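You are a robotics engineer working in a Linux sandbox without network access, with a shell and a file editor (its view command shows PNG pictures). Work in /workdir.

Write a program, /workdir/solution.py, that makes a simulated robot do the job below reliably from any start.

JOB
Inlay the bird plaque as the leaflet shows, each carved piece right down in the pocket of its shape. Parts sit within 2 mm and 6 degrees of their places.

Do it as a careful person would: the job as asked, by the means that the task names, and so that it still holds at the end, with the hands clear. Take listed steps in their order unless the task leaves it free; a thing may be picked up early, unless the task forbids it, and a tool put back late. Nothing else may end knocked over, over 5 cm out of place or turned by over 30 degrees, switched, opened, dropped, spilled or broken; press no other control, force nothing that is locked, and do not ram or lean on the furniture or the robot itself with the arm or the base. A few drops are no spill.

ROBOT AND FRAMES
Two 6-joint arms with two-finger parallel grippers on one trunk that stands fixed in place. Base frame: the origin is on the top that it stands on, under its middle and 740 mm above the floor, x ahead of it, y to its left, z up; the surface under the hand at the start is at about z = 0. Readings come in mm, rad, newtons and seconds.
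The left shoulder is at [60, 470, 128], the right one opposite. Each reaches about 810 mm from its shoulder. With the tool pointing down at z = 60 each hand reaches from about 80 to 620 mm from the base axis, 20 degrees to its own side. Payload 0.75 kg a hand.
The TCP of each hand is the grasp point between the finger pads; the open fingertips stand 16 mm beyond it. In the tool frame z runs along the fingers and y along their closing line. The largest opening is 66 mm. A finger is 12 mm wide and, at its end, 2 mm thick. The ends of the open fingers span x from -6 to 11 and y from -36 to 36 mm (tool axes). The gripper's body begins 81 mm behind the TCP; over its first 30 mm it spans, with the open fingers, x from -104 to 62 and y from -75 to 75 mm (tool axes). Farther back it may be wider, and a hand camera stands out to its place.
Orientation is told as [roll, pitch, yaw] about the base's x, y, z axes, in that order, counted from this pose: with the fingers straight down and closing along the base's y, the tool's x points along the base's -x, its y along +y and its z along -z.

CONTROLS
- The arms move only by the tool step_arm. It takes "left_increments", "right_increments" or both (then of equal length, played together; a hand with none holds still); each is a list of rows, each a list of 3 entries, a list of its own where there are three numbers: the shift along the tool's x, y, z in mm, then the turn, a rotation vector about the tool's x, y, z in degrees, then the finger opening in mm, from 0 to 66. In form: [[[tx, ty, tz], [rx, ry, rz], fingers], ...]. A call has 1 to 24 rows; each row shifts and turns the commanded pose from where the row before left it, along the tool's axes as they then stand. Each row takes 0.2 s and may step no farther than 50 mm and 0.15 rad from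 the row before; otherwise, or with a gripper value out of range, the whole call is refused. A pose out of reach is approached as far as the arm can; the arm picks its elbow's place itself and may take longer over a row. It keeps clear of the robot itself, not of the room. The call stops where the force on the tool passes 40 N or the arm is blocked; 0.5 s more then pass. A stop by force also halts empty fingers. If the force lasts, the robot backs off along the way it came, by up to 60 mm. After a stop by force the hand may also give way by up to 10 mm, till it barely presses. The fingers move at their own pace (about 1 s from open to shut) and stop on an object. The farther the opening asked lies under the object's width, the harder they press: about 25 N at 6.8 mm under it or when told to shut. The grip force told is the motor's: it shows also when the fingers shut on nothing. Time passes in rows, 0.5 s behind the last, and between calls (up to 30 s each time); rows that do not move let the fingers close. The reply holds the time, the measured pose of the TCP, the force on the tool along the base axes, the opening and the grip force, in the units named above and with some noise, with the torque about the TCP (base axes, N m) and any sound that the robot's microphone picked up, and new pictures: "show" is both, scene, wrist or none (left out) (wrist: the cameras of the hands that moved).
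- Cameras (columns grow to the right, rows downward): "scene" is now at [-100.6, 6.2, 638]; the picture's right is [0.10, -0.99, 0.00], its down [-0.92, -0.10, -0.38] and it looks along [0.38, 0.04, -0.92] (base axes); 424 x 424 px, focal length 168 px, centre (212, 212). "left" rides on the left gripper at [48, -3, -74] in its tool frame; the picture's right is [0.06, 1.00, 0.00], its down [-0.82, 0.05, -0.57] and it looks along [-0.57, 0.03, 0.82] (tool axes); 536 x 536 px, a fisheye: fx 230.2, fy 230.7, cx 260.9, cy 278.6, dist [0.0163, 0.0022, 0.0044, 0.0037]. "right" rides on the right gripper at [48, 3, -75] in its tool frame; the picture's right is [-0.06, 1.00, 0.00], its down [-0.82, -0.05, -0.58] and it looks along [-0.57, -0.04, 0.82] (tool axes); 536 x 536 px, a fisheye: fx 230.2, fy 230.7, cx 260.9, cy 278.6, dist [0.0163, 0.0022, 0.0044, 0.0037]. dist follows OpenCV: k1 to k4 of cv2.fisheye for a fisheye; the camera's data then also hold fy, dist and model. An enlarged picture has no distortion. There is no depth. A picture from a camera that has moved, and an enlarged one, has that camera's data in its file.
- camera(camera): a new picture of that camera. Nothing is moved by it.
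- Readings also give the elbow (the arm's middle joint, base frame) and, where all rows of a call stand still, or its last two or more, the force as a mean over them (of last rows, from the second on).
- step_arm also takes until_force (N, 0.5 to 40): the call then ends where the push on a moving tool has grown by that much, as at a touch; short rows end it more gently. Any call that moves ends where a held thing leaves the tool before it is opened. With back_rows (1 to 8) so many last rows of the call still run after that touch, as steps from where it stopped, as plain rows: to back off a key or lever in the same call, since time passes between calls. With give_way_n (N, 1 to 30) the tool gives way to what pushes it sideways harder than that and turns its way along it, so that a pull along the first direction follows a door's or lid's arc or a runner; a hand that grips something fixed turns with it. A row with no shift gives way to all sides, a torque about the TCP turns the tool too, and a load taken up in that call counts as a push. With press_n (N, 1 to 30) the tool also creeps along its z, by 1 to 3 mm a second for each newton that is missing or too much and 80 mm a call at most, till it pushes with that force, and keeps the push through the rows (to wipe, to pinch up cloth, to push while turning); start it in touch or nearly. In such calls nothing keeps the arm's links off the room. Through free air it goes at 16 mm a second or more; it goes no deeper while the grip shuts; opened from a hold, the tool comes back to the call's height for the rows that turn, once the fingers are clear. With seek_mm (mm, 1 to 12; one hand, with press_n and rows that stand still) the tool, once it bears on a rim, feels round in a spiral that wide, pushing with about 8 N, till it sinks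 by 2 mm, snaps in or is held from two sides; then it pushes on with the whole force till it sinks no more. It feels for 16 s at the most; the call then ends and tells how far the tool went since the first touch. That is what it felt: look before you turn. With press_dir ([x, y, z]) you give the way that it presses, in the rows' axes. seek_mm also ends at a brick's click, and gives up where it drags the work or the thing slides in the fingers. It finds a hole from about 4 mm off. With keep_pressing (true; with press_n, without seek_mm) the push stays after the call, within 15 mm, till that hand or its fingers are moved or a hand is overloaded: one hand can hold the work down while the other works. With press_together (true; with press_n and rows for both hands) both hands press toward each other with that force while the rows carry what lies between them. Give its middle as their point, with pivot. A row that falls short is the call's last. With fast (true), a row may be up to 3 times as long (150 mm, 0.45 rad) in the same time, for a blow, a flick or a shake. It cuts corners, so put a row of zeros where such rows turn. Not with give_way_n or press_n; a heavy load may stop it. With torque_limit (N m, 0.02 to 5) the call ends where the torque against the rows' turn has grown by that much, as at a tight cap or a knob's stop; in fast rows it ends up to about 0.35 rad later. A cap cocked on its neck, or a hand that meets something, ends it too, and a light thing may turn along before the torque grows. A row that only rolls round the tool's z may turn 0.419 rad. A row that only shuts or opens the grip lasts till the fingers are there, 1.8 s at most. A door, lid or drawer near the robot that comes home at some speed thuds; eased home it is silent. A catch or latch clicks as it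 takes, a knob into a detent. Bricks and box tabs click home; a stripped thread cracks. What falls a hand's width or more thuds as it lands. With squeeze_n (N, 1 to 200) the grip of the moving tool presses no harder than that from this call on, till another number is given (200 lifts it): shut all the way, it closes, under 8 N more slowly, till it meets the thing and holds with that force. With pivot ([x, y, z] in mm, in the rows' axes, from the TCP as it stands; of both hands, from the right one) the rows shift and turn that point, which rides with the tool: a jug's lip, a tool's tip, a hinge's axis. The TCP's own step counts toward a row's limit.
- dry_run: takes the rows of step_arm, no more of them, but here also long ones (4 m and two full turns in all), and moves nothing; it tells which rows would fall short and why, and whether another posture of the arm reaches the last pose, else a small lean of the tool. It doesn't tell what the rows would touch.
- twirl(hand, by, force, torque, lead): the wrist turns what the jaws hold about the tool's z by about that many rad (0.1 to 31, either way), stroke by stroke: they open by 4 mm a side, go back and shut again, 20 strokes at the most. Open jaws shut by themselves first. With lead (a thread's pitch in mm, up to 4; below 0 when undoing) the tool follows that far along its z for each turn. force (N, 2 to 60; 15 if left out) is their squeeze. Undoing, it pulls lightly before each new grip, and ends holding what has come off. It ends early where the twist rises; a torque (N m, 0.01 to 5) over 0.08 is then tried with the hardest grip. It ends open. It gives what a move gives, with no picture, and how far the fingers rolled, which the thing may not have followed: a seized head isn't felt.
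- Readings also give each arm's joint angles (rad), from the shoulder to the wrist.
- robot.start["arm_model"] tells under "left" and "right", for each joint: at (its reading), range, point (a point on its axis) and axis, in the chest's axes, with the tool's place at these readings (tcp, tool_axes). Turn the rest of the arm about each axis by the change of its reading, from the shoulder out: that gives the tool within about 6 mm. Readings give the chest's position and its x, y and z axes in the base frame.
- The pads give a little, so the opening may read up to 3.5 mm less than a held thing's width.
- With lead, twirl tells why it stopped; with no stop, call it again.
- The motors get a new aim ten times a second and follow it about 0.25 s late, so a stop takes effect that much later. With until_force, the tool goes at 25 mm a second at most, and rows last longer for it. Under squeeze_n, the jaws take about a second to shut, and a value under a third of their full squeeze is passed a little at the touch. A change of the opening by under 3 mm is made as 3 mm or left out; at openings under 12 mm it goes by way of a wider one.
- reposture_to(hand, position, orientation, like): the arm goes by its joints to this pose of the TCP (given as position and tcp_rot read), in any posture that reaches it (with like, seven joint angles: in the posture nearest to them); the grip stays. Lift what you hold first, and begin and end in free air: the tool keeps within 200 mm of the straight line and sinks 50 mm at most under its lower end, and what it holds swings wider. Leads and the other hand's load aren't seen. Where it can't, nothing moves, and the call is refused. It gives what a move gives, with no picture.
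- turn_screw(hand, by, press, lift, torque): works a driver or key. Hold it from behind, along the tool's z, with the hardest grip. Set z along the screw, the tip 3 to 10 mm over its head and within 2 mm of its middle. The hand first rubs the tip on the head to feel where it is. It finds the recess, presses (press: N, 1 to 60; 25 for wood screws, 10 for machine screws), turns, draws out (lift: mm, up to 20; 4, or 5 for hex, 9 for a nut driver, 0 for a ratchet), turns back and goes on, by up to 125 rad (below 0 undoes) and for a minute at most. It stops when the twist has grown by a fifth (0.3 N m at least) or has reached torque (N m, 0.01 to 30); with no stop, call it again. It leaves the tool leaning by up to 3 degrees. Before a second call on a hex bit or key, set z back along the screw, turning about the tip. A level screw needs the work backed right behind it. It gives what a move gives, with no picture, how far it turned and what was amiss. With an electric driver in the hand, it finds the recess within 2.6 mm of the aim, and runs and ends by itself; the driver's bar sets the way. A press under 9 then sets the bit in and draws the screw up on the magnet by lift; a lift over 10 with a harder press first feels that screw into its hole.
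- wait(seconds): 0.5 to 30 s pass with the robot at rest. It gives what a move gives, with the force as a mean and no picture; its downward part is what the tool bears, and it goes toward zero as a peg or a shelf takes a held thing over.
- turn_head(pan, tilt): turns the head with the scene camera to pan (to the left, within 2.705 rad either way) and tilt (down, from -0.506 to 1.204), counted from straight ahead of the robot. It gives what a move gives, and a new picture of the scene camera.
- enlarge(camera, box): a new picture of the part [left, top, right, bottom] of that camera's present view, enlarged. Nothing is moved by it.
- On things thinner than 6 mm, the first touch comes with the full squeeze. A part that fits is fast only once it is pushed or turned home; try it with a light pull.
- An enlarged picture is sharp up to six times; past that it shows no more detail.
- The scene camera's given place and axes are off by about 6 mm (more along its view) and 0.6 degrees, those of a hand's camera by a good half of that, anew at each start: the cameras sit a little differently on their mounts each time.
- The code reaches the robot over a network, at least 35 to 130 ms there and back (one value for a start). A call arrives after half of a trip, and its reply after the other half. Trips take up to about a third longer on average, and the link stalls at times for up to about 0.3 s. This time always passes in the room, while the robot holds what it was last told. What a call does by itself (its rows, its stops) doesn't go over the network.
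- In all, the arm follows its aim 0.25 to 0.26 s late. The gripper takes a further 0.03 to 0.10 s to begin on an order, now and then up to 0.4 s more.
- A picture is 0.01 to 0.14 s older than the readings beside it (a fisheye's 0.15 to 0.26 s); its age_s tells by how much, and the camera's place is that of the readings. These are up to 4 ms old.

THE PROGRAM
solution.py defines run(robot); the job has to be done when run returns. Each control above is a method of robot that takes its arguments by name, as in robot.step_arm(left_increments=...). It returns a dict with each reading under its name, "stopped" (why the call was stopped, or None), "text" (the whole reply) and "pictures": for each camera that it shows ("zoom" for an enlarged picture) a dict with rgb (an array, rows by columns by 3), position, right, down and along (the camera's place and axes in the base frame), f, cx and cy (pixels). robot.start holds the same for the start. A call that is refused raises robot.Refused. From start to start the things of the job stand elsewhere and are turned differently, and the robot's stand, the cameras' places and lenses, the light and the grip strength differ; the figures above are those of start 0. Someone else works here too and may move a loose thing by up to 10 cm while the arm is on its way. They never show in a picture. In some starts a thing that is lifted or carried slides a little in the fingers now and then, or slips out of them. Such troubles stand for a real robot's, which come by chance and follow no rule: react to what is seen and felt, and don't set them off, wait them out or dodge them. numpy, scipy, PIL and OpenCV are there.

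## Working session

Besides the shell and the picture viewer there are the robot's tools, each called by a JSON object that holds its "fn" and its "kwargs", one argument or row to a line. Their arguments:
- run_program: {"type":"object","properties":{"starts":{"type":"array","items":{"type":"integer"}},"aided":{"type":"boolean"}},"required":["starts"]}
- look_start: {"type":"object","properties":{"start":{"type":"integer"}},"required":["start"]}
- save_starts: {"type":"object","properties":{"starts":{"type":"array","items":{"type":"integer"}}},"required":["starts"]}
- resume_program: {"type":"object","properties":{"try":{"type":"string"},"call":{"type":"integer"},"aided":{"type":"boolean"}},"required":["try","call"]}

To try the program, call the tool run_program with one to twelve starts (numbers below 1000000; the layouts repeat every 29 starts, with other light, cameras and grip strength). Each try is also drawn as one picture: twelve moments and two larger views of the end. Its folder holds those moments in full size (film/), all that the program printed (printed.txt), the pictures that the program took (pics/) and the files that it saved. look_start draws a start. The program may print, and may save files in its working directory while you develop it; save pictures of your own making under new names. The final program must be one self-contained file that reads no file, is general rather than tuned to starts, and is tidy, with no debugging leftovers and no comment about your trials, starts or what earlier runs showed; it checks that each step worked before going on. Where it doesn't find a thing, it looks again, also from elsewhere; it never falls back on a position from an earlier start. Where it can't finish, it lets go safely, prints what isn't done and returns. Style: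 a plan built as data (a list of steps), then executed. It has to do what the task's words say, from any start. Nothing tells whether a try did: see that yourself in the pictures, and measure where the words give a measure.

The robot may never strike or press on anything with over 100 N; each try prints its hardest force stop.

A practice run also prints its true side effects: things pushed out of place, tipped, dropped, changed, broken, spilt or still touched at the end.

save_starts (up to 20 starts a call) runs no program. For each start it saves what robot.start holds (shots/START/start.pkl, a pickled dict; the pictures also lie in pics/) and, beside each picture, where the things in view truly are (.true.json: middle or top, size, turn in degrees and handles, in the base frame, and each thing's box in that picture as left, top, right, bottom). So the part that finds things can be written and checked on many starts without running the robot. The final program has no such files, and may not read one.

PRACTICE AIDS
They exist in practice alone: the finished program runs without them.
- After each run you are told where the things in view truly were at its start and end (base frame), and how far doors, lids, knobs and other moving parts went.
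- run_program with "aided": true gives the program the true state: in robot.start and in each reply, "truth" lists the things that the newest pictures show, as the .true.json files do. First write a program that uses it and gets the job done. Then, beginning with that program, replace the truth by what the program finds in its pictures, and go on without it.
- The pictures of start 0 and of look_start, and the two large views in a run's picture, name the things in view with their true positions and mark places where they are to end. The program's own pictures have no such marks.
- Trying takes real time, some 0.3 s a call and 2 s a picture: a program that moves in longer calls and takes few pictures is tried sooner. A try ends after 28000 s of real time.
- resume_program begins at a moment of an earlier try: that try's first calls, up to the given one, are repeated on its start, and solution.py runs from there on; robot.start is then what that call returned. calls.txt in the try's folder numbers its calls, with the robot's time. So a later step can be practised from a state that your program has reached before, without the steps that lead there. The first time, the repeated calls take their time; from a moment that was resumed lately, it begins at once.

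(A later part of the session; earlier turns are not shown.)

```bash
cd /workdir && cat src/c_vision.py src/d_arms.py
```

```text
# ----------------------------------------------------------------------------- seeing

class View:
    """A picture with its camera: a pinhole, or a fisheye when it has distortion terms."""

    def __init__(self, picture):
        self.rgb = picture["rgb"]
        self.size = self.rgb.shape[0]
        left, _, right = np.linalg.svd(np.column_stack([picture[k] for k in ("right", "down", "along")]))
        self.pose = pose(picture["position"])
        self.pose[:3, :3] = left @ right
        self.focal = np.array([picture["f"], picture.get("fy", picture["f"])], float)
        self.centre = np.array([picture["cx"], picture["cy"]]) - 0.5
        self.dist = picture.get("dist")

    def _stretch(self, angle):
        return 1 + angle ** 2 * np.polyval(self.dist[::-1], angle ** 2)

    def project(self, points):
        """Pixels of points given in the camera's frame."""
        if self.dist is None:
            return points[..., :2] / np.maximum(points[..., 2:], 1e-3) * self.focal + self.centre
        spread = np.hypot(points[..., 0], points[..., 1]) + 1e-9
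        angle = np.arctan2(spread, points[..., 2])
        return points[..., :2] * (angle * self._stretch(angle) / spread)[..., None] * self.focal + self.centre

    def normals(self, edges):
        """Unit steps in the picture to the left of the edges."""
        tangents = unit(self.project(edges.points + 0.05 * edges.directions) - self.project(edges.points))
        return tangents[:, ::-1] * (1, -1)

    def box(self, point, half):
        """The square of pixels that takes in this many mm round a point in the camera's frame."""
        depth = point[2] if self.dist is None else norm(point)
        reach = int(np.clip(half * self.focal[0] / depth, self.size / 12 + 1, self.size / 3))
        column, row = np.clip(self.project(point), reach, self.size - reach).astype(int).tolist()
        return [column - reach, row - reach, column + reach, row + reach]

    def shows(self, pixels, margin=3):
        inside = ((pixels > margin) & (pixels < self.size - 1 - margin)).all(-1)
        if self.dist is not None:
            inside &= norm(pixels - self.centre, axis=-1) < 0.49 * self.size - margin
        return inside

    def smooth(self):
        return cv2.GaussianBlur(self.rgb.astype(np.float32), (0, 0), 0.6 if self.dist is not None else 0.9)

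    def sample(self, pixels):
        return np.stack([map_coordinates(self.smooth[..., k], [pixels[..., 1], pixels[..., 0]],
                                         order=1, mode="nearest") for k in range(3)], -1)


@dataclass
class Fit:
    """A model's pose in the camera's frame, and how well the picture bears it out."""
    pose: np.ndarray
    support: float
    count: int
    spread: np.ndarray


def measure_edges(view, edges, reach):
    """Looks across each edge (camera frame) for a step in the picture, up to reach pixels away.

    Gives the edges that are in view, their normals in the picture, the pixels of the best steps
    and the weight that each step deserves.
    """
    pixels = view.project(edges.points)
    keep = view.shows(pixels) & (edges.points[:, 2] > 5)
    edges, pixels = edges[keep], pixels[keep]
    normals = view.normals(edges)
    tangents = normals[:, ::-1] * (-1, 1)
    step = 0.5 if reach < 8 else 1.0
    offsets = np.arange(-reach - step, reach + 1.5 * step, step)
    lines = pixels[:, None] + offsets[:, None] * normals[:, None]
    colours = sum(view.sample(lines + side * tangents[:, None]) for side in (-1, 0, 1)) / 3
    slope = np.gradient(colours, step, axis=1)
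    signed = 1.7 * slope[..., 1] * edges.polarity[:, None]
    strength = np.where(edges.polarity[:, None] == 0, norm(slope, axis=2), signed)
    before, here, after = strength[:, :-2], strength[:, 1:-1], strength[:, 2:]
    contrast = here / (colours[:, 1:-1].mean(2) + 25)
    merit = np.where((here >= before) & (here > after), np.sqrt(np.maximum(contrast, 0)), 0)
    best = (merit * np.exp(-0.7 * (offsets[1:-1] / reach) ** 2)).argmax(1)
    before, here, after, merit = (a[np.arange(len(best)), best] for a in (before, here, after, merit))
    shift = offsets[1:-1][best] + step * 0.5 * (before - after) / np.minimum(before - 2 * here + after, -1e-6)
    weights = np.clip((merit ** 2 - 0.015) / 0.035, 0, 1)
    return edges, normals, pixels + np.clip(shift, -reach - 1, reach + 1)[:, None] * normals, weights


def fit_edges(view, model, start, reaches, trust, hidden=None):
    """Moves a model from its start pose (camera frame) until its edges lie on those in the view.

    reaches: how far to search in each round, in mm at the model.
    trust: how far the start may be off, in shift and in turn, or for each of the model's six axes.
    hidden: tells which points (camera frame) something else covers.
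    """
    trust = np.repeat(trust, 6 // len(trust))
    stiffness = np.diag(1 / np.square(trust))
    noise = 0.25 if view.dist is not None else 0.45
    centre = pose(model.middle)
    current = start @ centre
    for reach in reaches:
        frame = current @ inv(centre)
        edges = model.edges(inv(frame)[:3, 3]).moved(frame)
        if hidden is not None:
            edges = edges[~hidden(edges.points)]
        pixels = max(reach * view.focal[0] / norm(current[:3, 3]), 2.0)
        edges, normals, targets, weights = measure_edges(view, edges, pixels)
        if len(edges) < 12:
            return Fit(frame, 0.0, 0, trust)
        points = carry(inv(current), edges.points)
        lengths = np.clip(norm(np.gradient(view.project(edges.points), axis=0), axis=1) / 3, 0, 1)
        for softness in (0.6, 0.4, 0.25, 0.2):
            placed = carry(current, points)
            here = view.project(placed)
            errors = ((here - targets) * normals).sum(1)
            slide = np.column_stack([((view.project(placed + 0.01 * axis) - here) * normals).sum(1) / 0.01
                                     for axis in current[:3, :3].T])
            jacobian = np.hstack([slide, np.cross(points, slide)])
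            scale = max(softness * pixels, 1.5 * noise)
            weight = lengths * weights / (1 + (errors / scale) ** 2) ** 2 / (3 * scale ** 2)
            away = inv(start @ centre) @ current
            hessian = stiffness + jacobian.T @ (jacobian * weight[:, None])
            gradient = stiffness @ np.concatenate([away[:3, 3], turn_of(away)]) + jacobian.T @ (weight * errors)
            change = -np.linalg.solve(hessian, gradient)
            current = current @ pose(change[:3], change[3:])
    agreeing = lengths[(np.abs(errors) < 2.5 * noise) & (weights > 0.15)].sum()
    return Fit(current @ inv(centre), agreeing / lengths.sum(), int(agreeing), np.sqrt(np.diag(inv(hessian))))


CHROMA = (2.5, 1.5, 1.0)


class Overhead:
    """A square of a level plane as a view shows it, redrawn as seen from straight above."""

    def __init__(self, view, centre, half, cell, hidden=None):
        self.eye, self.cell = view.pose[:3, 3], cell
        count = 2 * int(half / cell) + 1
        self.corner = np.array(centre, float) - cell * (count // 2) * np.array([1, 1, 0])
        cells = np.stack(np.meshgrid(np.arange(count), np.arange(count)), -1).reshape(-1, 2)
        points = carry(inv(view.pose), self.place(cells))
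        pixels = view.project(points)
        seen = view.shows(pixels) & (points[:, 2] > 0)
        if hidden is not None:
            seen &= ~hidden(points)
        self.seen = seen.reshape(count, count)
        blur = 0.4 * cell * view.focal[0] / norm(self.eye - centre)
        picture = cv2.GaussianBlur(view.rgb.astype(np.float32), (0, 0), max(blur, 0.3))
        picture = cv2.remap(picture, pixels.reshape(count, count, 2).astype(np.float32), None, cv2.INTER_LINEAR)
        red, green, blue = np.log(5 + picture).transpose(2, 0, 1)
        self.colour = np.dstack([red - green, blue - green, green])

    def place(self, cells):
        return self.corner + at_height(np.atleast_2d(cells) * self.cell, 0)

    def ridges(self):
        """For each of eight directions, how clear an edge runs that way at each cell."""
        weighted = self.colour * np.float32(CHROMA)
        along_x, along_y = (cv2.Sobel(weighted, -1, *order) / 8 for order in ((1, 0), (0, 1)))
        inner = cv2.erode(self.seen.astype(np.uint8), np.ones((3, 3), np.uint8)) > 0
        maps = []
        for angle in np.arange(8) * np.pi / 8:
            across = norm(along_y * np.cos(angle) - along_x * np.sin(angle), axis=2)
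            along = norm(along_x * np.cos(angle) + along_y * np.sin(angle), axis=2)
            clear = np.maximum(across - along, 0)
            clear = clear / (clear + 0.04)
            clear[~inner] = clear[inner].mean() if inner.any() else 0
            maps.append(cv2.GaussianBlur(clear.astype(np.float32), (0, 0), 0.9))
        return np.array(maps)

    def spots(self, tint, radius, count):
        """The likeliest patches of this colour, on wood or on walnut, as (likeness, middle)."""
        if not self.seen.any():
            return []
        colour = np.where(self.seen[..., None], self.colour, np.median(self.colour[self.seen], 0))
        coarse = max(1, round(8 / self.cell))
        ground = median_filter(colour[::coarse, ::coarse], (15, 15, 1), mode="reflect")
        contrast = colour - cv2.resize(ground, colour.shape[:2])
        likeness = np.maximum(resemblance(contrast, tint), 0.8 * resemblance(contrast, np.subtract(tint, WALNUT)))
        likeness = cv2.GaussianBlur(likeness.astype(np.float32), (0, 0), 0.4 * radius / self.cell)
        peaks = np.argwhere((likeness == maximum_filter(likeness, int(radius / self.cell) | 1)) & (likeness > 0.2))
        peaks = peaks[np.argsort(-likeness[tuple(peaks.T)])[:count]]
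        return [(likeness[tuple(peak)], self.place(peak[::-1])[0]) for peak in peaks]

    def match(self, model, centre, span, yaws, scales=(1,)):
        """The model's best upright pose at each yaw near the centre, best first, as (score, pose)."""
        reach = int(span / self.cell)
        pad = reach + int(1.5 * model.radius / self.cell) + 20
        windows = sliding_window_view(np.pad(self.ridges, ((0, 0), (pad, pad), (pad, pad))),
                                      (2 * reach + 1, 2 * reach + 1), (1, 2))
        middle = np.round((centre[:2] - self.corner[:2]) / self.cell)
        top = self.place(middle)[0]
        results = []
        for yaw in yaws:
            frame = flat_pose(*top[:2], top[2] - model.height, yaw)
            edges = model.edges(carry(inv(frame), self.eye)).moved(frame)
            edges = edges[::max(1, len(edges) // 150)]
            flat = sight_at(edges.points, self.eye, top[2]) - top
            heading = sight_at(edges.points + edges.directions, self.eye, top[2]) - top - flat
            way = np.round(np.arctan2(heading[:, 1], heading[:, 0]) * 8 / np.pi).astype(int) % 8
            best = (-1,)
            for scale in scales:
                cells = np.round(middle + scale * flat[:, :2] / self.cell).astype(int) + pad - reach
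                cells = np.clip(cells, 0, windows.shape[1] - 1)
                scores = windows[way, cells[:, 1], cells[:, 0]].mean(0)
                if scores.max() > best[0]:
                    shift = np.array(np.unravel_index(scores.argmax(), scores.shape))[::-1] - reach
                    best = scores.max(), self.eye + (self.place(middle + shift)[0] - self.eye) / scale
            results.append((best[0], flat_pose(*best[1][:2], best[1][2] - model.height, yaw)))
        return sorted(results, key=lambda result: -result[0])


def resemblance(contrast, tint):
    """From 0 to 1: how well colour contrasts agree with the one expected. Brightness counts least."""
    weights = np.array([1, 1, 0.4])
    tint = np.asarray(tint) * weights
    return np.exp(-(norm(contrast * weights - tint, axis=-1) / (0.5 * norm(tint) + 0.02)) ** 2)


def distinct(matches, count):
    """The poses of the best matches whose yaws differ clearly."""
    kept = []
    for score, frame in matches:
        if score > 0.75 * matches[0][0] and all(abs(wrap(yaw_of(frame) - yaw_of(k))) > 25 * DEG for k in kept):
            kept.append(frame)
    return kept[:count]

# ----------------------------------------------------------------------------- the arms

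SIDES = {"left": 1, "right": -1}
TOOL_DOWN = pose(turn=(0, np.pi, 0))
SHOULDER = np.array([60.0, 470.0, 128.0])
UPPER_ARM, FOREARM, WRIST = 305.94, 300.0, 200.0
WIDEST = 66.0
# How far each joint's aim has to lead, at the least, before friction lets the joint follow.
SLACK = np.array([0.0035, 0.010, 0.008, 0.002, 0.0025, 0.005])


def shoulder_of(side):
    return SHOULDER * (1, SIDES[side], 1)


def joints_of(side, tool):
    """Heading, lean of the upper arm, bend of the elbow, and the wrist's roll, pitch and twist."""
    wrist = tool[:3, 3] - WRIST * tool[:3, 2] - shoulder_of(side)
    span = min(norm(wrist), UPPER_ARM + FOREARM)
    heading = np.arctan2(wrist[1], wrist[0])
    rise = np.arctan2(norm(wrist[:2]), wrist[2])
    upper = rise - np.arccos(np.clip((UPPER_ARM ** 2 + span ** 2 - FOREARM ** 2) / (2 * UPPER_ARM * span), -1, 1))
    fore = rise + np.arccos(np.clip((FOREARM ** 2 + span ** 2 - UPPER_ARM ** 2) / (2 * FOREARM * span), -1, 1))
    hand = (pose(turn=(0, -fore, 0)) @ pose(turn=(0, 0, -heading)) @ tool)[:3, :3]
    return np.array([heading, upper, fore - upper, np.arctan2(hand[1, 2], hand[0, 2]),
                     np.arccos(np.clip(hand[2, 2], -1, 1)), np.arctan2(hand[2, 1], -hand[2, 0])])


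def tool_of(side, joints):
    heading, upper, bend, roll, pitch, twist = joints
    return (pose(shoulder_of(side), (0, 0, heading)) @ pose(turn=(0, upper, 0))
            @ pose((0, 0, UPPER_ARM), (0, bend, 0)) @ pose((0, 0, FOREARM), (0, 0, roll))
            @ pose(turn=(0, pitch, 0)) @ pose((0, 0, WRIST), (0, 0, twist)))


def glide(start, end, stride):
    """Poses along a straight line, the start left out, that are small enough steps for a row."""
    turn = turn_of(inv(start) @ end)
    count = max(1, int(np.ceil(max(norm(end[:3, 3] - start[:3, 3]) / stride, norm(turn) / 0.12))))
    return [between(start, end, step / count) for step in range(1, count + 1)]


def swing(side, start, end, stride):
    """Poses from start to end that follow the joints, while the height changes evenly."""
    first, last = joints_of(side, start), joints_of(side, end)
    poses = [start]
    for share in np.linspace(0, 1, 13)[1:]:
        tool = tool_of(side, first + share * (last - first))
        tool[2, 3] = start[2, 3] + share * (end[2, 3] - start[2, 3])
        poses.append(tool)
    lengths = np.cumsum([0] + [max(norm(a[:3, 3] - b[:3, 3]) / stride, norm(turn_of(inv(a) @ b)) / 0.12)
                               for a, b in zip(poses, poses[1:])])
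    count = max(1, int(np.ceil(lengths[-1])))
    path = []
    for place in np.interp(np.arange(1, count + 1) / count * lengths[-1], lengths, np.arange(13)):
        index = min(int(place), 11)
        path.append(between(poses[index], poses[index + 1], place - index))
    return path


class Hand:
    """One arm: what it was last told, what it reads, and its camera."""

    def __init__(self, robot, side):
        self.robot, self.side = robot, side
        self.note(robot.start)
        self.aim = self.tool
        self.opening = WIDEST
        self.lens = View(robot.start["pictures"][side])
        self.camera = self.told_camera = inv(self.tool) @ self.lens.pose
        self.lead = np.zeros(6)
        self.held = None
        self.parked = False

    def note(self, reply):
        self.reply = reply
        self.tool = pose(reply[self.side + "_position"])
        self.tool[:3, :3] = (Rotation.from_euler("xyz", reply[self.side + "_tcp_rot"]).as_matrix()
                             @ TOOL_DOWN[:3, :3])
        self.width = reply[self.side + "_gripper_width"]

    def play(self, aims, opening=None, **options):
        """Leads the tool through these poses, one to a row. Tells whether nothing stopped it."""
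        if opening is not None:
            self.opening = float(np.clip(opening, 0, WIDEST))
        self.parked = False
        before = joints_of(self.side, self.tool)
        lead = joints_of(self.side, self.aim) - before - self.lead
        for first in range(0, len(aims), 24):
            rows = []
            for aim in aims[first:first + 24]:
                step = inv(self.aim) @ aim
                rows.append([step[:3, 3].tolist(), (turn_of(step) / DEG).tolist(), self.opening])
                self.aim = aim
            self.note(self.robot.step_arm(**{self.side + "_increments": rows}, **options))
            if self.reply["stopped"]:
                print("STOP", self.side, self.reply["stopped"], np.round((self.aim - self.tool)[:3, 3])) #dbg
                self.aim, self.lead = self.tool, np.zeros(6)
                return False
            if norm(self.aim[:3, 3] - self.tool[:3, 3]) > 35:
                print("STOP lag", self.side, np.round((self.aim - self.tool)[:3, 3])) #dbg
                return False
        after = joints_of(self.side, self.tool)
        self.lead = np.clip(joints_of(self.side, self.aim) - after - lead, -SLACK, SLACK)
        return True

    def travel(self, goal, height, opening=None):
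        """Rises to the height, swings over the goal and comes down to it."""
        up, over = (raised(tool, max(0, height - tool[2, 3])) for tool in (self.aim, goal))
        path = glide(self.aim, up, 20) + swing(self.side, up, over, 35) + glide(over, goal, 20)
        return self.play(path + [goal], opening)

    def shift(self, height, opening=None):
        """Moves straight up by this much, or down."""
        goal = raised(self.aim, height)
        return self.play(glide(self.aim, goal, 10) + [goal], opening)

    def park(self):
        """Goes up and aside, out of the scene camera's view and the other hand's way."""
        sign = SIDES[self.side]
        self.shift(max(0, 70 - self.tool[2, 3]))
        for _ in range(2):
            if self.travel(flat_pose(340, 330 * sign, 270, -0.4 * sign) @ TOOL_DOWN, 130, WIDEST):
                break
            self.aim = self.tool
        self.parked = True

    def nudge(self, goal, opening=None, gain=0.85, **options):
        """One correction of the reading toward the goal, with each joint's slack taken up."""
        need = joints_of(self.side, goal) - joints_of(self.side, self.tool)
        slack = (np.sign(need) * SLACK - self.lead) * np.clip(np.abs(need) / 0.001 - 0.5, 0, 1)
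        aim = tool_of(self.side, joints_of(self.side, self.aim) + gain * need + slack)
        done = self.play(glide(self.aim, aim, 8) + [aim], opening, **options)
        print("   nudge", np.round((self.tool - goal)[:3, 3], 1), np.round(turn_of(self.tool @ inv(goal)) / DEG, 1), "need", np.round(need * 1000).astype(int), "left", np.round(1000 * (joints_of(self.side, goal) - joints_of(self.side, self.tool))).astype(int), "lead", np.round(1000 * (joints_of(self.side, self.aim) - joints_of(self.side, self.tool))).astype(int), self.reply[self.side + "_contact_force"]) #dbg
        return done

    def settle(self, goal, tolerance, tries=5, opening=None):
        """Brings the reading to the goal. Tells whether nothing stopped the arm."""
        for _ in range(tries):
            if not self.nudge(goal, opening):
                return False
            if apart(self.tool, goal) < tolerance:
                break
        return True

    def look(self, point=None, half=None):
        """A picture from this hand: the whole of it, or a square round a point in the base frame.

        The view's pose is the camera's as the fingertips have shown it to sit on the hand.
        """
        if point is None:
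            picture = self.robot.camera(camera=self.side)["pictures"][self.side]
        else:
            box = self.lens.box(carry(inv(self.tool @ self.camera), point), half)
            picture = self.robot.enlarge(camera=self.side, box=box)["pictures"]["zoom"]
        view = View(picture)
        view.pose = self.tool @ self.camera
        return view

    def covers(self, points):
        """Which points (camera frame) lie behind the fingers."""
        return Fingers(self.width).hides(carry(self.camera, points), self.camera[:3, 3])

    def calibrate(self):
        """Finds how the camera sits on the hand from where it sees the fingertips."""
        fingers = Fingers(self.width)
        view = self.look(carry(self.tool, (3, 0, 10)), 50)
        edges = fingers.edges(None).moved(inv(self.told_camera))
        outward = 4 * view.normals(edges) * edges.polarity[:, None]
        shifts = np.array(list(itertools.product(range(-9, 10), range(-9, 10), np.arange(-15, 16, 2.5))))
        pixels = np.round(view.project(edges.points + shifts[:, None])[None] + [[outward], [-outward]]).astype(int)
        pixels = np.clip(pixels, 0, view.size - 1)
        beside, within = np.log(view.smooth[..., 0] + 10)[pixels[..., 1], pixels[..., 0]]
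        best = shifts[np.clip(beside - within, 0, 0.4).mean(1).argmax()]
        fit = fit_edges(view, fingers, pose(best) @ inv(self.told_camera), (2, 1, 0.6), (3, 0.004))
        print("calibrate", self.side, round(fit.support, 2), np.round((inv(fit.pose) - self.told_camera)[:3, 3], 1)) #dbg
        if fit.support > 0.6:
            self.camera = inv(fit.pose)
        return fit.support > 0.6
```

```bash
cd /workdir && cat src/e_table.py src/f_planning.py src/g_skills.py src/h_job.py
```

```text
# ----------------------------------------------------------------------------- what lies on the table

SURVEY_TILES = ((280, 290), (310, 20), (290, -260))
UPRIGHT = (5, 5, 5, 0.01, 0.01, 0.2)


@dataclass(eq=False)
class Loose:
    """A piece that lies about, with its pose in the base frame."""
    kind: str
    frame: np.ndarray
    merit: float = 1.0


def yaws_of(kind, step):
    return [0.0] if kind == "berry" else np.arange(0, 360, step) * DEG


def slid(frame, eye, model, z):
    """The pose moved along the line of sight until the model's foot is at this height."""
    top = sight_at(carry(frame, [(0, 0, model.height)]), eye, z + model.height)[0]
    return flat_pose(*top[:2], z, yaw_of(frame))


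def footprint(frame, model):
    return carry(frame, at_height(model.outline, 0))[:, :2]


class Table:
    """The plaque, the trays and the loose pieces as the scene camera last showed them."""

    def __init__(self, robot):
        self.robot = robot
        self.lens = View(robot.start["pictures"]["scene"])
        self.plaque = Plaque()
        self.frame = None
        self.trays = []
        self.loose = []

    def survey(self, kinds):
        """Looks the table over for the plaque, the trays and the pieces of these kinds."""
        views = []
        for tile in SURVEY_TILES:
            box = self.lens.box(carry(inv(self.lens.pose), (*tile, 20)), 245)
            views.append(View(self.robot.enlarge(camera="scene", box=box)["pictures"]["zoom"]))
        self.frame = self.find_plaque(views[1])
        self.trays = [self.find_tray(views[index], SURVEY_TILES[index]) for index in (0, 2)]
        self.loose = []
        found = [piece for view, tile in zip(views, SURVEY_TILES) for piece in self.find_pieces(view, tile, kinds)]
        for piece in sorted(found, key=lambda piece: -piece.merit):
            middle = piece.frame[None, :2, 3]
            if all(depth_inside(outline, middle)[0] < -3 for outline in self.footprints()):
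                self.loose.append(piece)
        print("survey", None if self.frame is None else (self.frame[:2, 3].round(), round(yaw_of(self.frame) / DEG)), [t[:2, 3].round() for t in self.trays], [(p.kind, p.frame[:3, 3].round(), round(float(p.merit), 2)) for p in self.loose]) #dbg

    def find_plaque(self, view):
        centre = np.array([*SURVEY_TILES[1], PLAQUE_HEIGHT])
        matches = Overhead(view, centre, 300, 3).match(self.plaque, centre, 180, np.arange(0, 360, 3) * DEG)
        fit = max((fit_edges(view, self.plaque, inv(view.pose) @ frame, (6, 3, 1.5), UPRIGHT)
                   for frame in distinct(matches, 4)), key=lambda fit: fit.support)
        print("plaque support", round(fit.support, 2)) #dbg
        return slid(view.pose @ fit.pose, view.pose[:3, 3], self.plaque, 0) if fit.support > 0.55 else None

    @staticmethod
    def find_tray(view, tile):
        centre = np.array([*tile, Tray.height])
        return Overhead(view, centre, 300, 3).match(Tray(), centre, 150, np.arange(-30, 31, 2) * DEG)[0][1]

    def find_pieces(self, view, tile, kinds):
        overhead = Overhead(view, (*tile, 23), 240, 1.25)
        for kind in kinds:
            model = PIECES[kind]
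            for likeness, spot in overhead.spots(TINTS[kind], min(model.radius, 25), 12):
                matches = overhead.match(model, spot, 0.4 * model.radius + 3, yaws_of(kind, 10))
                if matches[0][0] > 0.4:
                    fit = max((fit_edges(view, model, inv(view.pose) @ frame, (3, 1.5), UPRIGHT)
                               for frame in distinct(matches, 2)), key=lambda fit: fit.support)
                    if fit.support > 0.76:
                        frame = self.grounded(view.pose @ fit.pose, view.pose[:3, 3], model)
                        print('   cand', kind, frame[:3, 3].round(), '%.2f %.2f %.2f' % (fit.support, matches[0][0], likeness)) #dbg
                        yield Loose(kind, frame, fit.support ** 2 * matches[0][0] * likeness ** 0.5)

    def grounded(self, frame, eye, model):
        """A piece's pose, slid along the line of sight onto whatever it stands on."""
        grounds = [(tray, Tray, TRAY_FLOOR) for tray in self.trays]
        if self.frame is not None:
            grounds.insert(0, (self.frame, Plaque, PLAQUE_HEIGHT))
        for ground, shape, z in grounds:
            resting = slid(frame, eye, model, z)
            if depth_inside(footprint(ground, shape), resting[None, :2, 3])[0] > 0:
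                return resting
        return slid(frame, eye, model, 0)

    def footprints(self, but=None):
        """The outlines of all pieces, loose or inlaid."""
        inlaid = [] if self.frame is None else [footprint(self.frame @ frame, PIECES[kind_of(name)])
                                                for name, frame in self.plaque.filled.items()]
        return inlaid + [footprint(piece.frame, PIECES[piece.kind]) for piece in self.loose if piece is not but]

    def room(self, points, but=None):
        """How far each point (base frame) is from whatever reaches up to its height."""
        room = np.full(len(points), 200.0)
        solids = [(self.frame, self.plaque)]
        solids += [(self.frame @ frame, PIECES[kind_of(name)]) for name, frame in self.plaque.filled.items()]
        solids += [(piece.frame, PIECES[piece.kind]) for piece in self.loose if piece is not but]
        for frame, model in solids:
            low = points[:, 2] < frame[2, 3] + model.height - 0.3
            if low.any():
                room[low] = np.minimum(room[low], -depth_inside(footprint(frame, model), points[low]))
        for tray in self.trays:
            to_rim = np.abs(depth_inside(footprint(tray, Tray), points) - 2.5) - 3
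            room = np.where(points[:, 2] < Tray.height + 1, np.minimum(room, to_rim), room)
        return room

# ----------------------------------------------------------------------------- choosing hands and grips

TIP_HEIGHT = 7.0
TRAVEL_HEIGHT = 100.0
PICK_GAP, RELEASE_GAP = 16.0, 9.0
HAND_CORNERS = np.array(list(itertools.product((-104, 62), (-75, 75), (-81, -111))) + [(68, 0, -62)], float)


@dataclass(eq=False)
class Grip:
    """A way to hold a piece: the tool's pose in the piece's frame, and the width between the pads."""
    tool: np.ndarray
    width: float
    cost: float
    failures: int = 0


def pinches(outline):
    """Where two pads meet an outline squarely, as (firmness, heading, middle, width)."""
    rim = along_sides(outline, 0.25, 0)[0]
    found = []
    for heading in np.arange(0, 180, 2) * DEG:
        axes = pose(turn=(0, 0, heading))[:2, :2]
        along, across = (rim @ axes).T
        for offset in range(-10, 11, 2):
            under = np.abs(along - offset) < 5.5
            if not under.any():
                continue
            high, low = across[under].max(), across[under].min()
            first, second = along[under & (across > high - 0.35)], along[under & (across < low + 0.35)]
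            overlap = min(first.max(), second.max()) - max(first.min(), second.min())
            if overlap > 1.5 and high - low < WIDEST - 14:
                found.append((overlap - 0.3 * abs(offset), heading, axes @ (offset, (high + low) / 2), high - low))
    kept = []
    for pinch in sorted(found, key=lambda pinch: -pinch[0]):
        if all(abs(np.sin(pinch[1] - other[1])) > 0.3 for other in kept):
            kept.append(pinch)
    return kept


@functools.cache
def grips_of(kind):
    """Each pinch, both ways round, with the hand upright or leaning about its closing line."""
    grips = []
    pad = pose((0, 0, 4) - Fingers.TIP)
    for firmness, heading, middle, width in pinches(PIECES[kind].outline)[:1 if kind == "berry" else 3]:
        for turn, lean in itertools.product((0, np.pi), np.arange(-30, 31, 10) * DEG):
            z = TIP_HEIGHT + 5 * abs(np.sin(lean)) + 4 * np.cos(lean)
            tool = flat_pose(*middle, z, heading + turn) @ TOOL_DOWN @ pose(turn=(0, lean, 0)) @ pad
            grips.append(Grip(tool, width, (lean / (20 * DEG)) ** 2 - 0.15 * firmness))
    return grips


def turns_of(kind):
    """The turns that leave a piece as it was."""
    return [flat_pose(0, 0, 0, step * 15 * DEG) for step in range(24 if kind == "berry" else 1)]


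def strain(side, tool, spare=1.0):
    """How awkward it is for an arm to come down to this pose; infinite where it must not.

    spare is the share of the usual margin that is kept for later corrections.
    """
    corners = carry(tool, HAND_CORNERS)
    leaflet = (500 + 0.35 * corners[:, 2] - corners[:, 0]).min()
    post = np.hypot(np.maximum(corners[:, 0], 0), corners[:, 1]).min()
    if (leaflet < 8 * spare or post < 40 + 15 * spare or np.abs(corners[:, 1]).max() > 535 - 15 * spare
            or corners[:, 2].min() < carry(tool, Fingers.TIP)[2] + 28 + 7 * spare):
        return np.inf
    cost = np.exp(-leaflet / 15)
    for stop, share in ((tool, spare), (raised(tool, max(25, TRAVEL_HEIGHT - tool[2, 3])), 0.3 * spare)):
        span = norm(stop[:3, 3] - WRIST * stop[:3, 2] - shoulder_of(side))
        _, upper, _, roll, pitch, twist = joints_of(side, stop)
        if (span > 598 - 12 * share or upper < 0.05 * share - 0.1 or abs(roll) > 1.2
                or not 0.3 < pitch < 2.17 - 0.1 * share or abs(twist) > 3.0 - 0.2 * share):
            return np.inf
        cost += np.exp((span - 586) / 20) + 0.04 * twist ** 2
    return cost


def crowding(table, tool, width, gap, but=None):
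    """A cost for fingers that would come near other things."""
    spots = [(x, side * (width / 2 + out), 15) for x in (-3.5, 3.4, 10.3) for side in (1, -1)
             for out in (2, gap / 2 + 1, gap / 2 + 6)]
    return 0.25 * max(0.0, 5 - table.room(carry(tool, spots), but).min()) ** 2


def best_stop(table, side, kind, frame, grip, gap, but=None, spare=1.0):
    """The least cost of holding a piece at this pose with this grip, and the piece's pose for it."""
    options = [(np.inf, frame)]
    for turn in turns_of(kind):
        tool = frame @ turn @ grip.tool
        cost = strain(side, tool, spare)
        if cost < np.inf:
            options.append((cost + crowding(table, tool, grip.width, gap, but), frame @ turn))
    return min(options, key=lambda option: option[0])


def choose_grip(table, piece, goal):
    """The hand and grip that take a loose piece and, if any can, bring it to the goal as well.

    Gives the cost, the side, the grip and the piece's pose to take it at.
    """
    options = [(np.inf, None, None, None)]
    for side, grip in itertools.product(SIDES, grips_of(piece.kind)):
        cost, frame = best_stop(table, side, piece.kind, piece.frame, grip, PICK_GAP, piece)
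        if cost < np.inf:
            onward = best_stop(table, side, piece.kind, goal, grip, RELEASE_GAP, piece)[0]
            options.append((grip.cost + 2 * grip.failures + cost + min(onward, 8), side, grip, frame))
    return min(options, key=lambda option: option[0])


def choose_relay(table, side, kind, grip, goal):
    """A free place on the table where this hand can stand the piece for a better grip."""
    spots = np.array(list(itertools.product(range(80, 221, 20), range(-160, 161, 20), [1.0])))
    room = table.room(spots) - PIECES[kind].radius
    stretch = np.max([norm(spots[:, :2] - shoulder_of(other)[:2], axis=1) for other in SIDES], 0)
    spots = spots[np.argsort(np.exp(-room / 12) * 12 + np.exp((stretch - 560) / 20) + np.exp((110 - spots[:, 0]) / 20))]
    onward = [(other, next_grip, next_grip.cost + best_stop(table, other, kind, goal, next_grip, RELEASE_GAP)[0])
              for other, next_grip in itertools.product(SIDES, grips_of(kind))]
    onward = sorted((option for option in onward if option[2] < np.inf), key=lambda option: option[2])[:8]
    options = [(np.inf, None)]
    for count, spot in enumerate(spots):
        for yaw in yaws_of(kind, 15):
            cost, frame = best_stop(table, side, kind, flat_pose(*spot[:2], 0, yaw), grip, RELEASE_GAP)
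            if cost < np.inf and onward:
                options.append((cost + min(later + best_stop(table, other, kind, frame, next_grip, PICK_GAP)[0]
                                           for other, next_grip, later in onward), frame))
        best = min(options, key=lambda option: option[0])
        if best[0] < 3 + count:
            break
    return best[1]

# ----------------------------------------------------------------------------- what a hand does
# A hand's readings are off by an amount that changes only slowly with its posture. So a thing is
# taken to be where the hand's camera sees it from the pose that is read, and the hand is steered
# by its readings to that place.

SCALES = (0.88, 0.94, 1.0, 1.06, 1.12)
# Where to aim beside the pocket's apparent place, try by try, along and across the fingers' pads.
FEELERS = ((0, 0), (0, 0), (0.7, 0), (-0.7, 0), (0, 0.6), (0, -0.6), (1.3, 0), (-1.3, 0))


class Trouble(Exception):
    """A step did not work out."""


def require(condition, problem):
    if not condition:
        raise Trouble(problem)


@dataclass
class Held:
    """A piece between the fingers: its pose in the tool's frame, and where and how it was taken."""
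    kind: str
    frame: np.ndarray
    origin: np.ndarray
    planned: Grip

    @property
    def grip(self):
        return Grip(inv(self.frame), self.planned.width, 0.0)


def holds(hand):
    return hand.held is not None and hand.width > hand.held.planned.width - 5


def keep_turn(kind, frame, like):
    """A round piece's pose turned about its axis to agree with another one."""
    return frame @ pose(turn=(0, 0, yaw_of(inv(frame) @ like))) if kind == "berry" else frame


def search_piece(hand, kind, guess):
    """Finds a piece that stands within some centimetres of the guess, at any yaw."""
    model = PIECES[kind]
    top = carry(guess, (0, 0, model.height))
    view = hand.look(top, model.radius + 32)
    overhead = Overhead(view, top, model.radius + 45, 0.8, hand.covers)
    matches = overhead.match(model, top, 30, yaws_of(kind, 7.5), SCALES)
    fit = max((fit_edges(view, model, inv(view.pose) @ frame, (3, 1.5, 0.8, 0.5), (5, 0.06), hand.covers)
               for frame in distinct(matches, 3)), key=lambda fit: fit.support)
    note("search " + kind, view, model, fit, hand.covers) #dbg
    require(fit.support > 0.65, f"the {kind} is not where it was")
    return keep_turn(kind, view.pose @ fit.pose, guess)


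def refit_piece(hand, kind, guess, hidden, tilt=0.06):
    """Looks closely at a piece that is within some millimetres and degrees of the guess.

    Gives its pose and the share of its edges that the picture bears out.
    """
    model = PIECES[kind]
    view = hand.look(carry(guess, model.middle), model.radius + 9)
    trust = (3, 3, 3, tilt, tilt, 0.15)
    best = fit_edges(view, model, inv(view.pose) @ guess, (2.5, 1.2, 0.7, 0.5), trust, hidden)
    for shift, turn in [((0, 0, 0), 0.2), ((0, 0, 0), -0.2), ((4, 0, 0), 0), ((-4, 0, 0), 0), ((0, 4, 0), 0),
                        ((0, -4, 0), 0), ((0, 0, 4), 0), ((0, 0, -4), 0)]:
        if best.support > 0.8:
            break
        start = inv(view.pose) @ guess @ pose(shift, (0, 0, turn))
        fit = fit_edges(view, model, start, (5, 2.5, 1.2, 0.7, 0.5), trust, hidden)
        best = fit if fit.support > best.support + 0.03 else best
    note("refit " + kind, view, model, best, hidden, hand) #dbg
    return keep_turn(kind, view.pose @ best.pose, guess), best.support


def check_held(hand):
    """Measures anew how the piece sits between the fingers."""
    held = hand.held
    require(holds(hand), f"the {held.kind} is not between the fingers")
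    frame, support = refit_piece(hand, held.kind, hand.tool @ held.frame, hand.covers, 0.15)
    require(support > 0.5, f"the {held.kind} does not show between the fingers")
    print("  held", held.kind, round(support, 2), "moved", show(inv(held.frame) @ inv(hand.tool) @ frame), "width", hand.width, round(held.planned.width, 1)) #dbg
    held.frame = inv(hand.tool) @ frame


def sight_plaque(hand, plaque, guess, rough=False):
    """Where the plaque appears to this hand. A rough guess may be off by centimetres."""
    view = hand.look()

    def hidden(points):
        covered = hand.covers(points)
        if hand.held:
            into = inv(hand.held.frame) @ hand.camera
            covered |= PIECES[hand.held.kind].hides(carry(into, points), into[:3, 3], 1.5)
        return covered

    fit = fit_edges(view, plaque, inv(view.pose) @ guess, (10, 6, 3, 1.5, 1) if rough else (3, 1.5, 1), (10, 0.08),
                    hidden)
    if fit.support < 0.75:
        top = carry(guess, plaque.middle)
        yaws = yaw_of(guess) + np.arange(-12, 13, 3) * DEG
        for _, frame in Overhead(view, top, 200, 2, hidden).match(plaque, top, 40, yaws, SCALES)[:3]:
            other = fit_edges(view, plaque, inv(view.pose) @ frame, (10, 6, 3, 1.5, 1), (10, 0.08), hidden)
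            fit = other if other.support > fit.support + 0.03 else fit
    note("plaque", view, plaque, fit, hidden, hand) #dbg
    require(fit.support > 0.5 and fit.count > 50, "the plaque is not where it was")
    return view.pose @ fit.pose


def pick(hand, table, piece, grip, frame):
    """Takes a loose piece with this grip; frame is the piece's pose that the grip refers to.

    Where the piece proves to be turned otherwise than thought, it notes that and takes nothing.
    """
    kind = piece.kind
    require(hand.travel(raised(frame @ grip.tool, 42), TRAVEL_HEIGHT, WIDEST), "the hand was stopped on its way")
    seen = search_piece(hand, kind, frame)
    turn = wrap(yaw_of(seen) - yaw_of(frame))
    print("  seen", kind, show(inv(frame) @ seen)) #dbg
    if abs(turn) > 15 * DEG:
        piece.frame = frame @ pose(turn=(0, 0, turn))
        return
    stopped = f"the hand was stopped at the {kind}"
    require(hand.settle(seen @ raised(grip.tool, 17), 2.0, opening=grip.width + PICK_GAP), stopped)
    seen, support = refit_piece(hand, kind, seen, hand.covers)
    require(support > 0.6, f"the {kind} is not where it was")
    print("  over grip", show(inv(seen @ raised(grip.tool, 17)) @ hand.tool)) #dbg
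    require(hand.settle(seen @ raised(grip.tool, 10), 2.0, 3) and hand.settle(seen @ grip.tool, 1.2), stopped)
    print("  at grip", show(inv(seen @ grip.tool) @ hand.tool)) #dbg
    hand.play([hand.aim] * 2, 0)
    table.loose.remove(piece)
    between_pads = inv(hand.tool) @ seen
    between_pads[1, 3] = inv(grip.tool)[1, 3]
    hand.held = Held(kind, between_pads, frame, grip)
    require(hand.shift(24), f"the {kind} could not be lifted")
    check_held(hand)


def let_go(hand):
    """Opens the fingers a little, draws them up clear of the piece and opens them wide."""
    hand.play([hand.aim] * 2, hand.width + RELEASE_GAP)
    hand.held = None
    clear = raised(hand.tool, 20)
    hand.nudge(raised(hand.tool, 8))
    hand.settle(clear, 3.0, 3)
    hand.play([hand.aim], WIDEST)


def set_down(hand, table, frame):
    """Stands the held piece at this pose. The arm is soft enough to be aimed a little too low."""
    kind = hand.held.kind
    goal = frame @ inv(hand.held.frame)
    require(hand.travel(raised(goal, 35), TRAVEL_HEIGHT) and hand.settle(raised(goal, 12), 2.0, 4),
            f"the hand was stopped with the {kind}")
    for height in np.arange(9, -10, -3):
        hand.nudge(raised(goal, max(height, hand.tool[2, 3] - goal[2, 3] - 4)))
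    print("  set down", show(inv(goal) @ hand.tool)) #dbg
    let_go(hand)
    table.loose.append(Loose(kind, frame))


def insert(hand, table, frame):
    """Lowers the held piece into the pocket at this pose. Gives where the plaque then appears."""
    held = hand.held
    place = inv(table.frame) @ frame
    stopped = f"the hand was stopped with the {held.kind}"
    goal = frame @ inv(held.frame)
    require(hand.travel(raised(goal, max(30, TRAVEL_HEIGHT - 10 - goal[2, 3])), TRAVEL_HEIGHT), stopped)
    check_held(hand)
    seen = sight_plaque(hand, table.plaque, table.frame, rough=True)
    print("  plaque seen", show(inv(table.frame @ place) @ seen @ place)) #dbg
    require(hand.settle(seen @ place @ raised(inv(held.frame), 24), 2.0, 2), stopped)
    for feeler in FEELERS:
        require(hand.settle(seen @ place @ raised(inv(held.frame), 12), 1.5, 3), stopped)
        check_held(hand)
        aside = pose((held.frame[:3, :3].T @ (*feeler, 0)) * (1, 1, 0))
        seen, inside = lower(hand, table.plaque, seen, place @ aside)
        if inside:
            return seen
    held.planned.failures += 1
    raise Trouble(f"the {held.kind} does not go into its pocket")


def lower(hand, plaque, seen, place):
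    """One try at the pocket, in short steps, each made only when the piece is in line.

    Gives where the plaque appears, and whether the piece went in.
    """
    model = PIECES[hand.held.kind]
    foot = at_height(model.outline, 0)
    lowest, idle = np.inf, 0
    for step in range(24):
        require(holds(hand), f"the {model.kind} is not between the fingers")
        if step % 3 == 0:
            seen = sight_plaque(hand, plaque, seen)
        off = inv(seen @ place) @ hand.tool @ hand.held.frame
        height = off[2, 3]
        astray = norm((carry(off, foot) - foot)[:, :2], axis=1).max()
        print("  lower", step, show(off), "astray %.2f" % astray, idle) #dbg
        if height < lowest - 0.4:
            lowest, idle = height, 0
        if height < 0.5 or idle > 3:
            break
        if astray < 0.6 + 0.03 * step or height < POCKET_DEPTH - 2:
            aim, idle = max(height - 2, -0.7), idle + 1
        else:
            aim = max(POCKET_DEPTH + 1, height - 3)
        require(hand.nudge(seen @ place @ raised(inv(hand.held.frame), aim)),
                f"the hand was stopped with the {model.kind}")
    return seen, height < 2.5


def check_seated(hand, table, pocket, place, seen):
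    """Looks at a piece in its pocket, and notes it as inlaid or else as loose."""
    model, plaque = PIECES[kind_of(pocket)], table.plaque
    seen = sight_plaque(hand, plaque, seen)
    into = inv(seen) @ hand.tool @ hand.camera

    def hidden(points):
        on_plaque = carry(into, points)
        sunk = on_plaque[:, 2] < place[2, 3] + POCKET_DEPTH + 0.7
        return sunk | hand.covers(points) | plaque.hides(on_plaque, into[:3, 3])

    frame, support = refit_piece(hand, model.kind, seen @ place, hidden)
    frame = inv(seen) @ frame
    off = inv(place) @ frame
    print("RESULT", pocket, show(off), round(support, 2), "t", hand.reply["clock"]) #dbg
    require(support > 0.55, f"the {model.kind} does not show in its pocket")
    frame_down = slid(frame, into[:3, 3], model, place[2, 3])
    if abs(off[2, 3]) < 2 and tilt_of(off) < 5 * DEG and apart(frame_down, place, model.radius) < 2:
        plaque.filled[pocket] = frame_down
    else:
        table.loose.append(Loose(model.kind, table.frame @ flat_pose(*frame[:3, 3], yaw_of(frame))))

# ----------------------------------------------------------------------------- the job

class Job:
    """The two hands, what is known of the table, and the steps of the plan."""

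    def __init__(self, robot):
        self.hands = {side: Hand(robot, side) for side in SIDES}
        self.table = Table(robot)

    def open_pockets(self):
        return [pocket for pocket in POCKETS if pocket not in self.table.plaque.filled]

    def clear_hands(self, but=None):
        """Puts back what a hand still holds, and parks the hands."""
        for hand in self.hands.values():
            if hand is not but and not hand.parked:
                if holds(hand):
                    try:
                        set_down(hand, self.table, hand.held.origin)
                    except Trouble:
                        let_go(hand)
                hand.held = None
                hand.park()

    def look_over(self):
        self.clear_hands()
        self.table.survey({kind_of(pocket) for pocket in self.open_pockets()})

    def prepare(self):
        self.clear_hands()
        for hand in self.hands.values():
            hand.calibrate()
        self.look_over()
        return self.table.frame is not None

    def fetch(self, kind, goal):
        """Goes for a piece of this kind. Gives the hand that went."""
        pieces = [piece for piece in self.table.loose if piece.kind == kind]
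        require(pieces, f"no {kind} is to be seen")
        surest = max(piece.merit for piece in pieces)
        (_, side, grip, frame), piece = min(((choose_grip(self.table, piece, goal), piece) for piece in pieces
                                             if piece.merit > 0.6 * surest), key=lambda option: option[0][0])
        require(side, f"the {kind} is out of reach")
        print(" grip", side, round(_, 1), round((np.pi - tilt_of(grip.tool)) / DEG), "width", round(grip.width), "at", frame[:3, 3].round()) #dbg
        hand = self.hands[side]
        self.clear_hands(but=hand)
        pick(hand, self.table, piece, grip, frame)
        return hand

    def inlay(self, pocket):
        """Brings a piece into this pocket, or as near to that as one grip can."""
        table, kind = self.table, kind_of(pocket)
        require(table.frame is not None, "the plaque is not to be seen")
        require(pocket != "wing" or "body" in table.plaque.filled, "the body is not inlaid")
        goal = table.frame @ table.plaque.place_of(pocket)
        hand = self.fetch(kind, goal)
        if hand.held:
            cost, frame = best_stop(table, hand.side, kind, goal, hand.held.grip, RELEASE_GAP, spare=0.4)
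            if cost < 12:
                seen = insert(hand, table, frame)
                let_go(hand)
                check_seated(hand, table, pocket, inv(table.frame) @ frame, seen)
            else:
                frame = choose_relay(table, hand.side, kind, hand.held.grip, goal)
                require(frame is not None, f"there is no place to stand the {kind}")
                print(" relay", frame[:3, 3].round()) #dbg
                set_down(hand, table, frame)
        return pocket in table.plaque.filled


# Each step: what to do, to which pocket, and how often to try.
PLAN = [(Job.prepare, (), 3)] + [(Job.inlay, (pocket,), 8) for pocket in POCKETS]


def run(robot):
    job = Job(robot)
    for action, arguments, tries in PLAN:
        print("=====", *arguments) #dbg
        for _ in range(tries):
            try:
                if action(job, *arguments):
                    break
            except Trouble as trouble:
                print(f"Looking again: {trouble}.")
                job.look_over()
    job.clear_hands()
    missing = job.open_pockets()
    print("Not done: " + ", ".join(missing) if missing else "Done: every piece is inlaid.")
```

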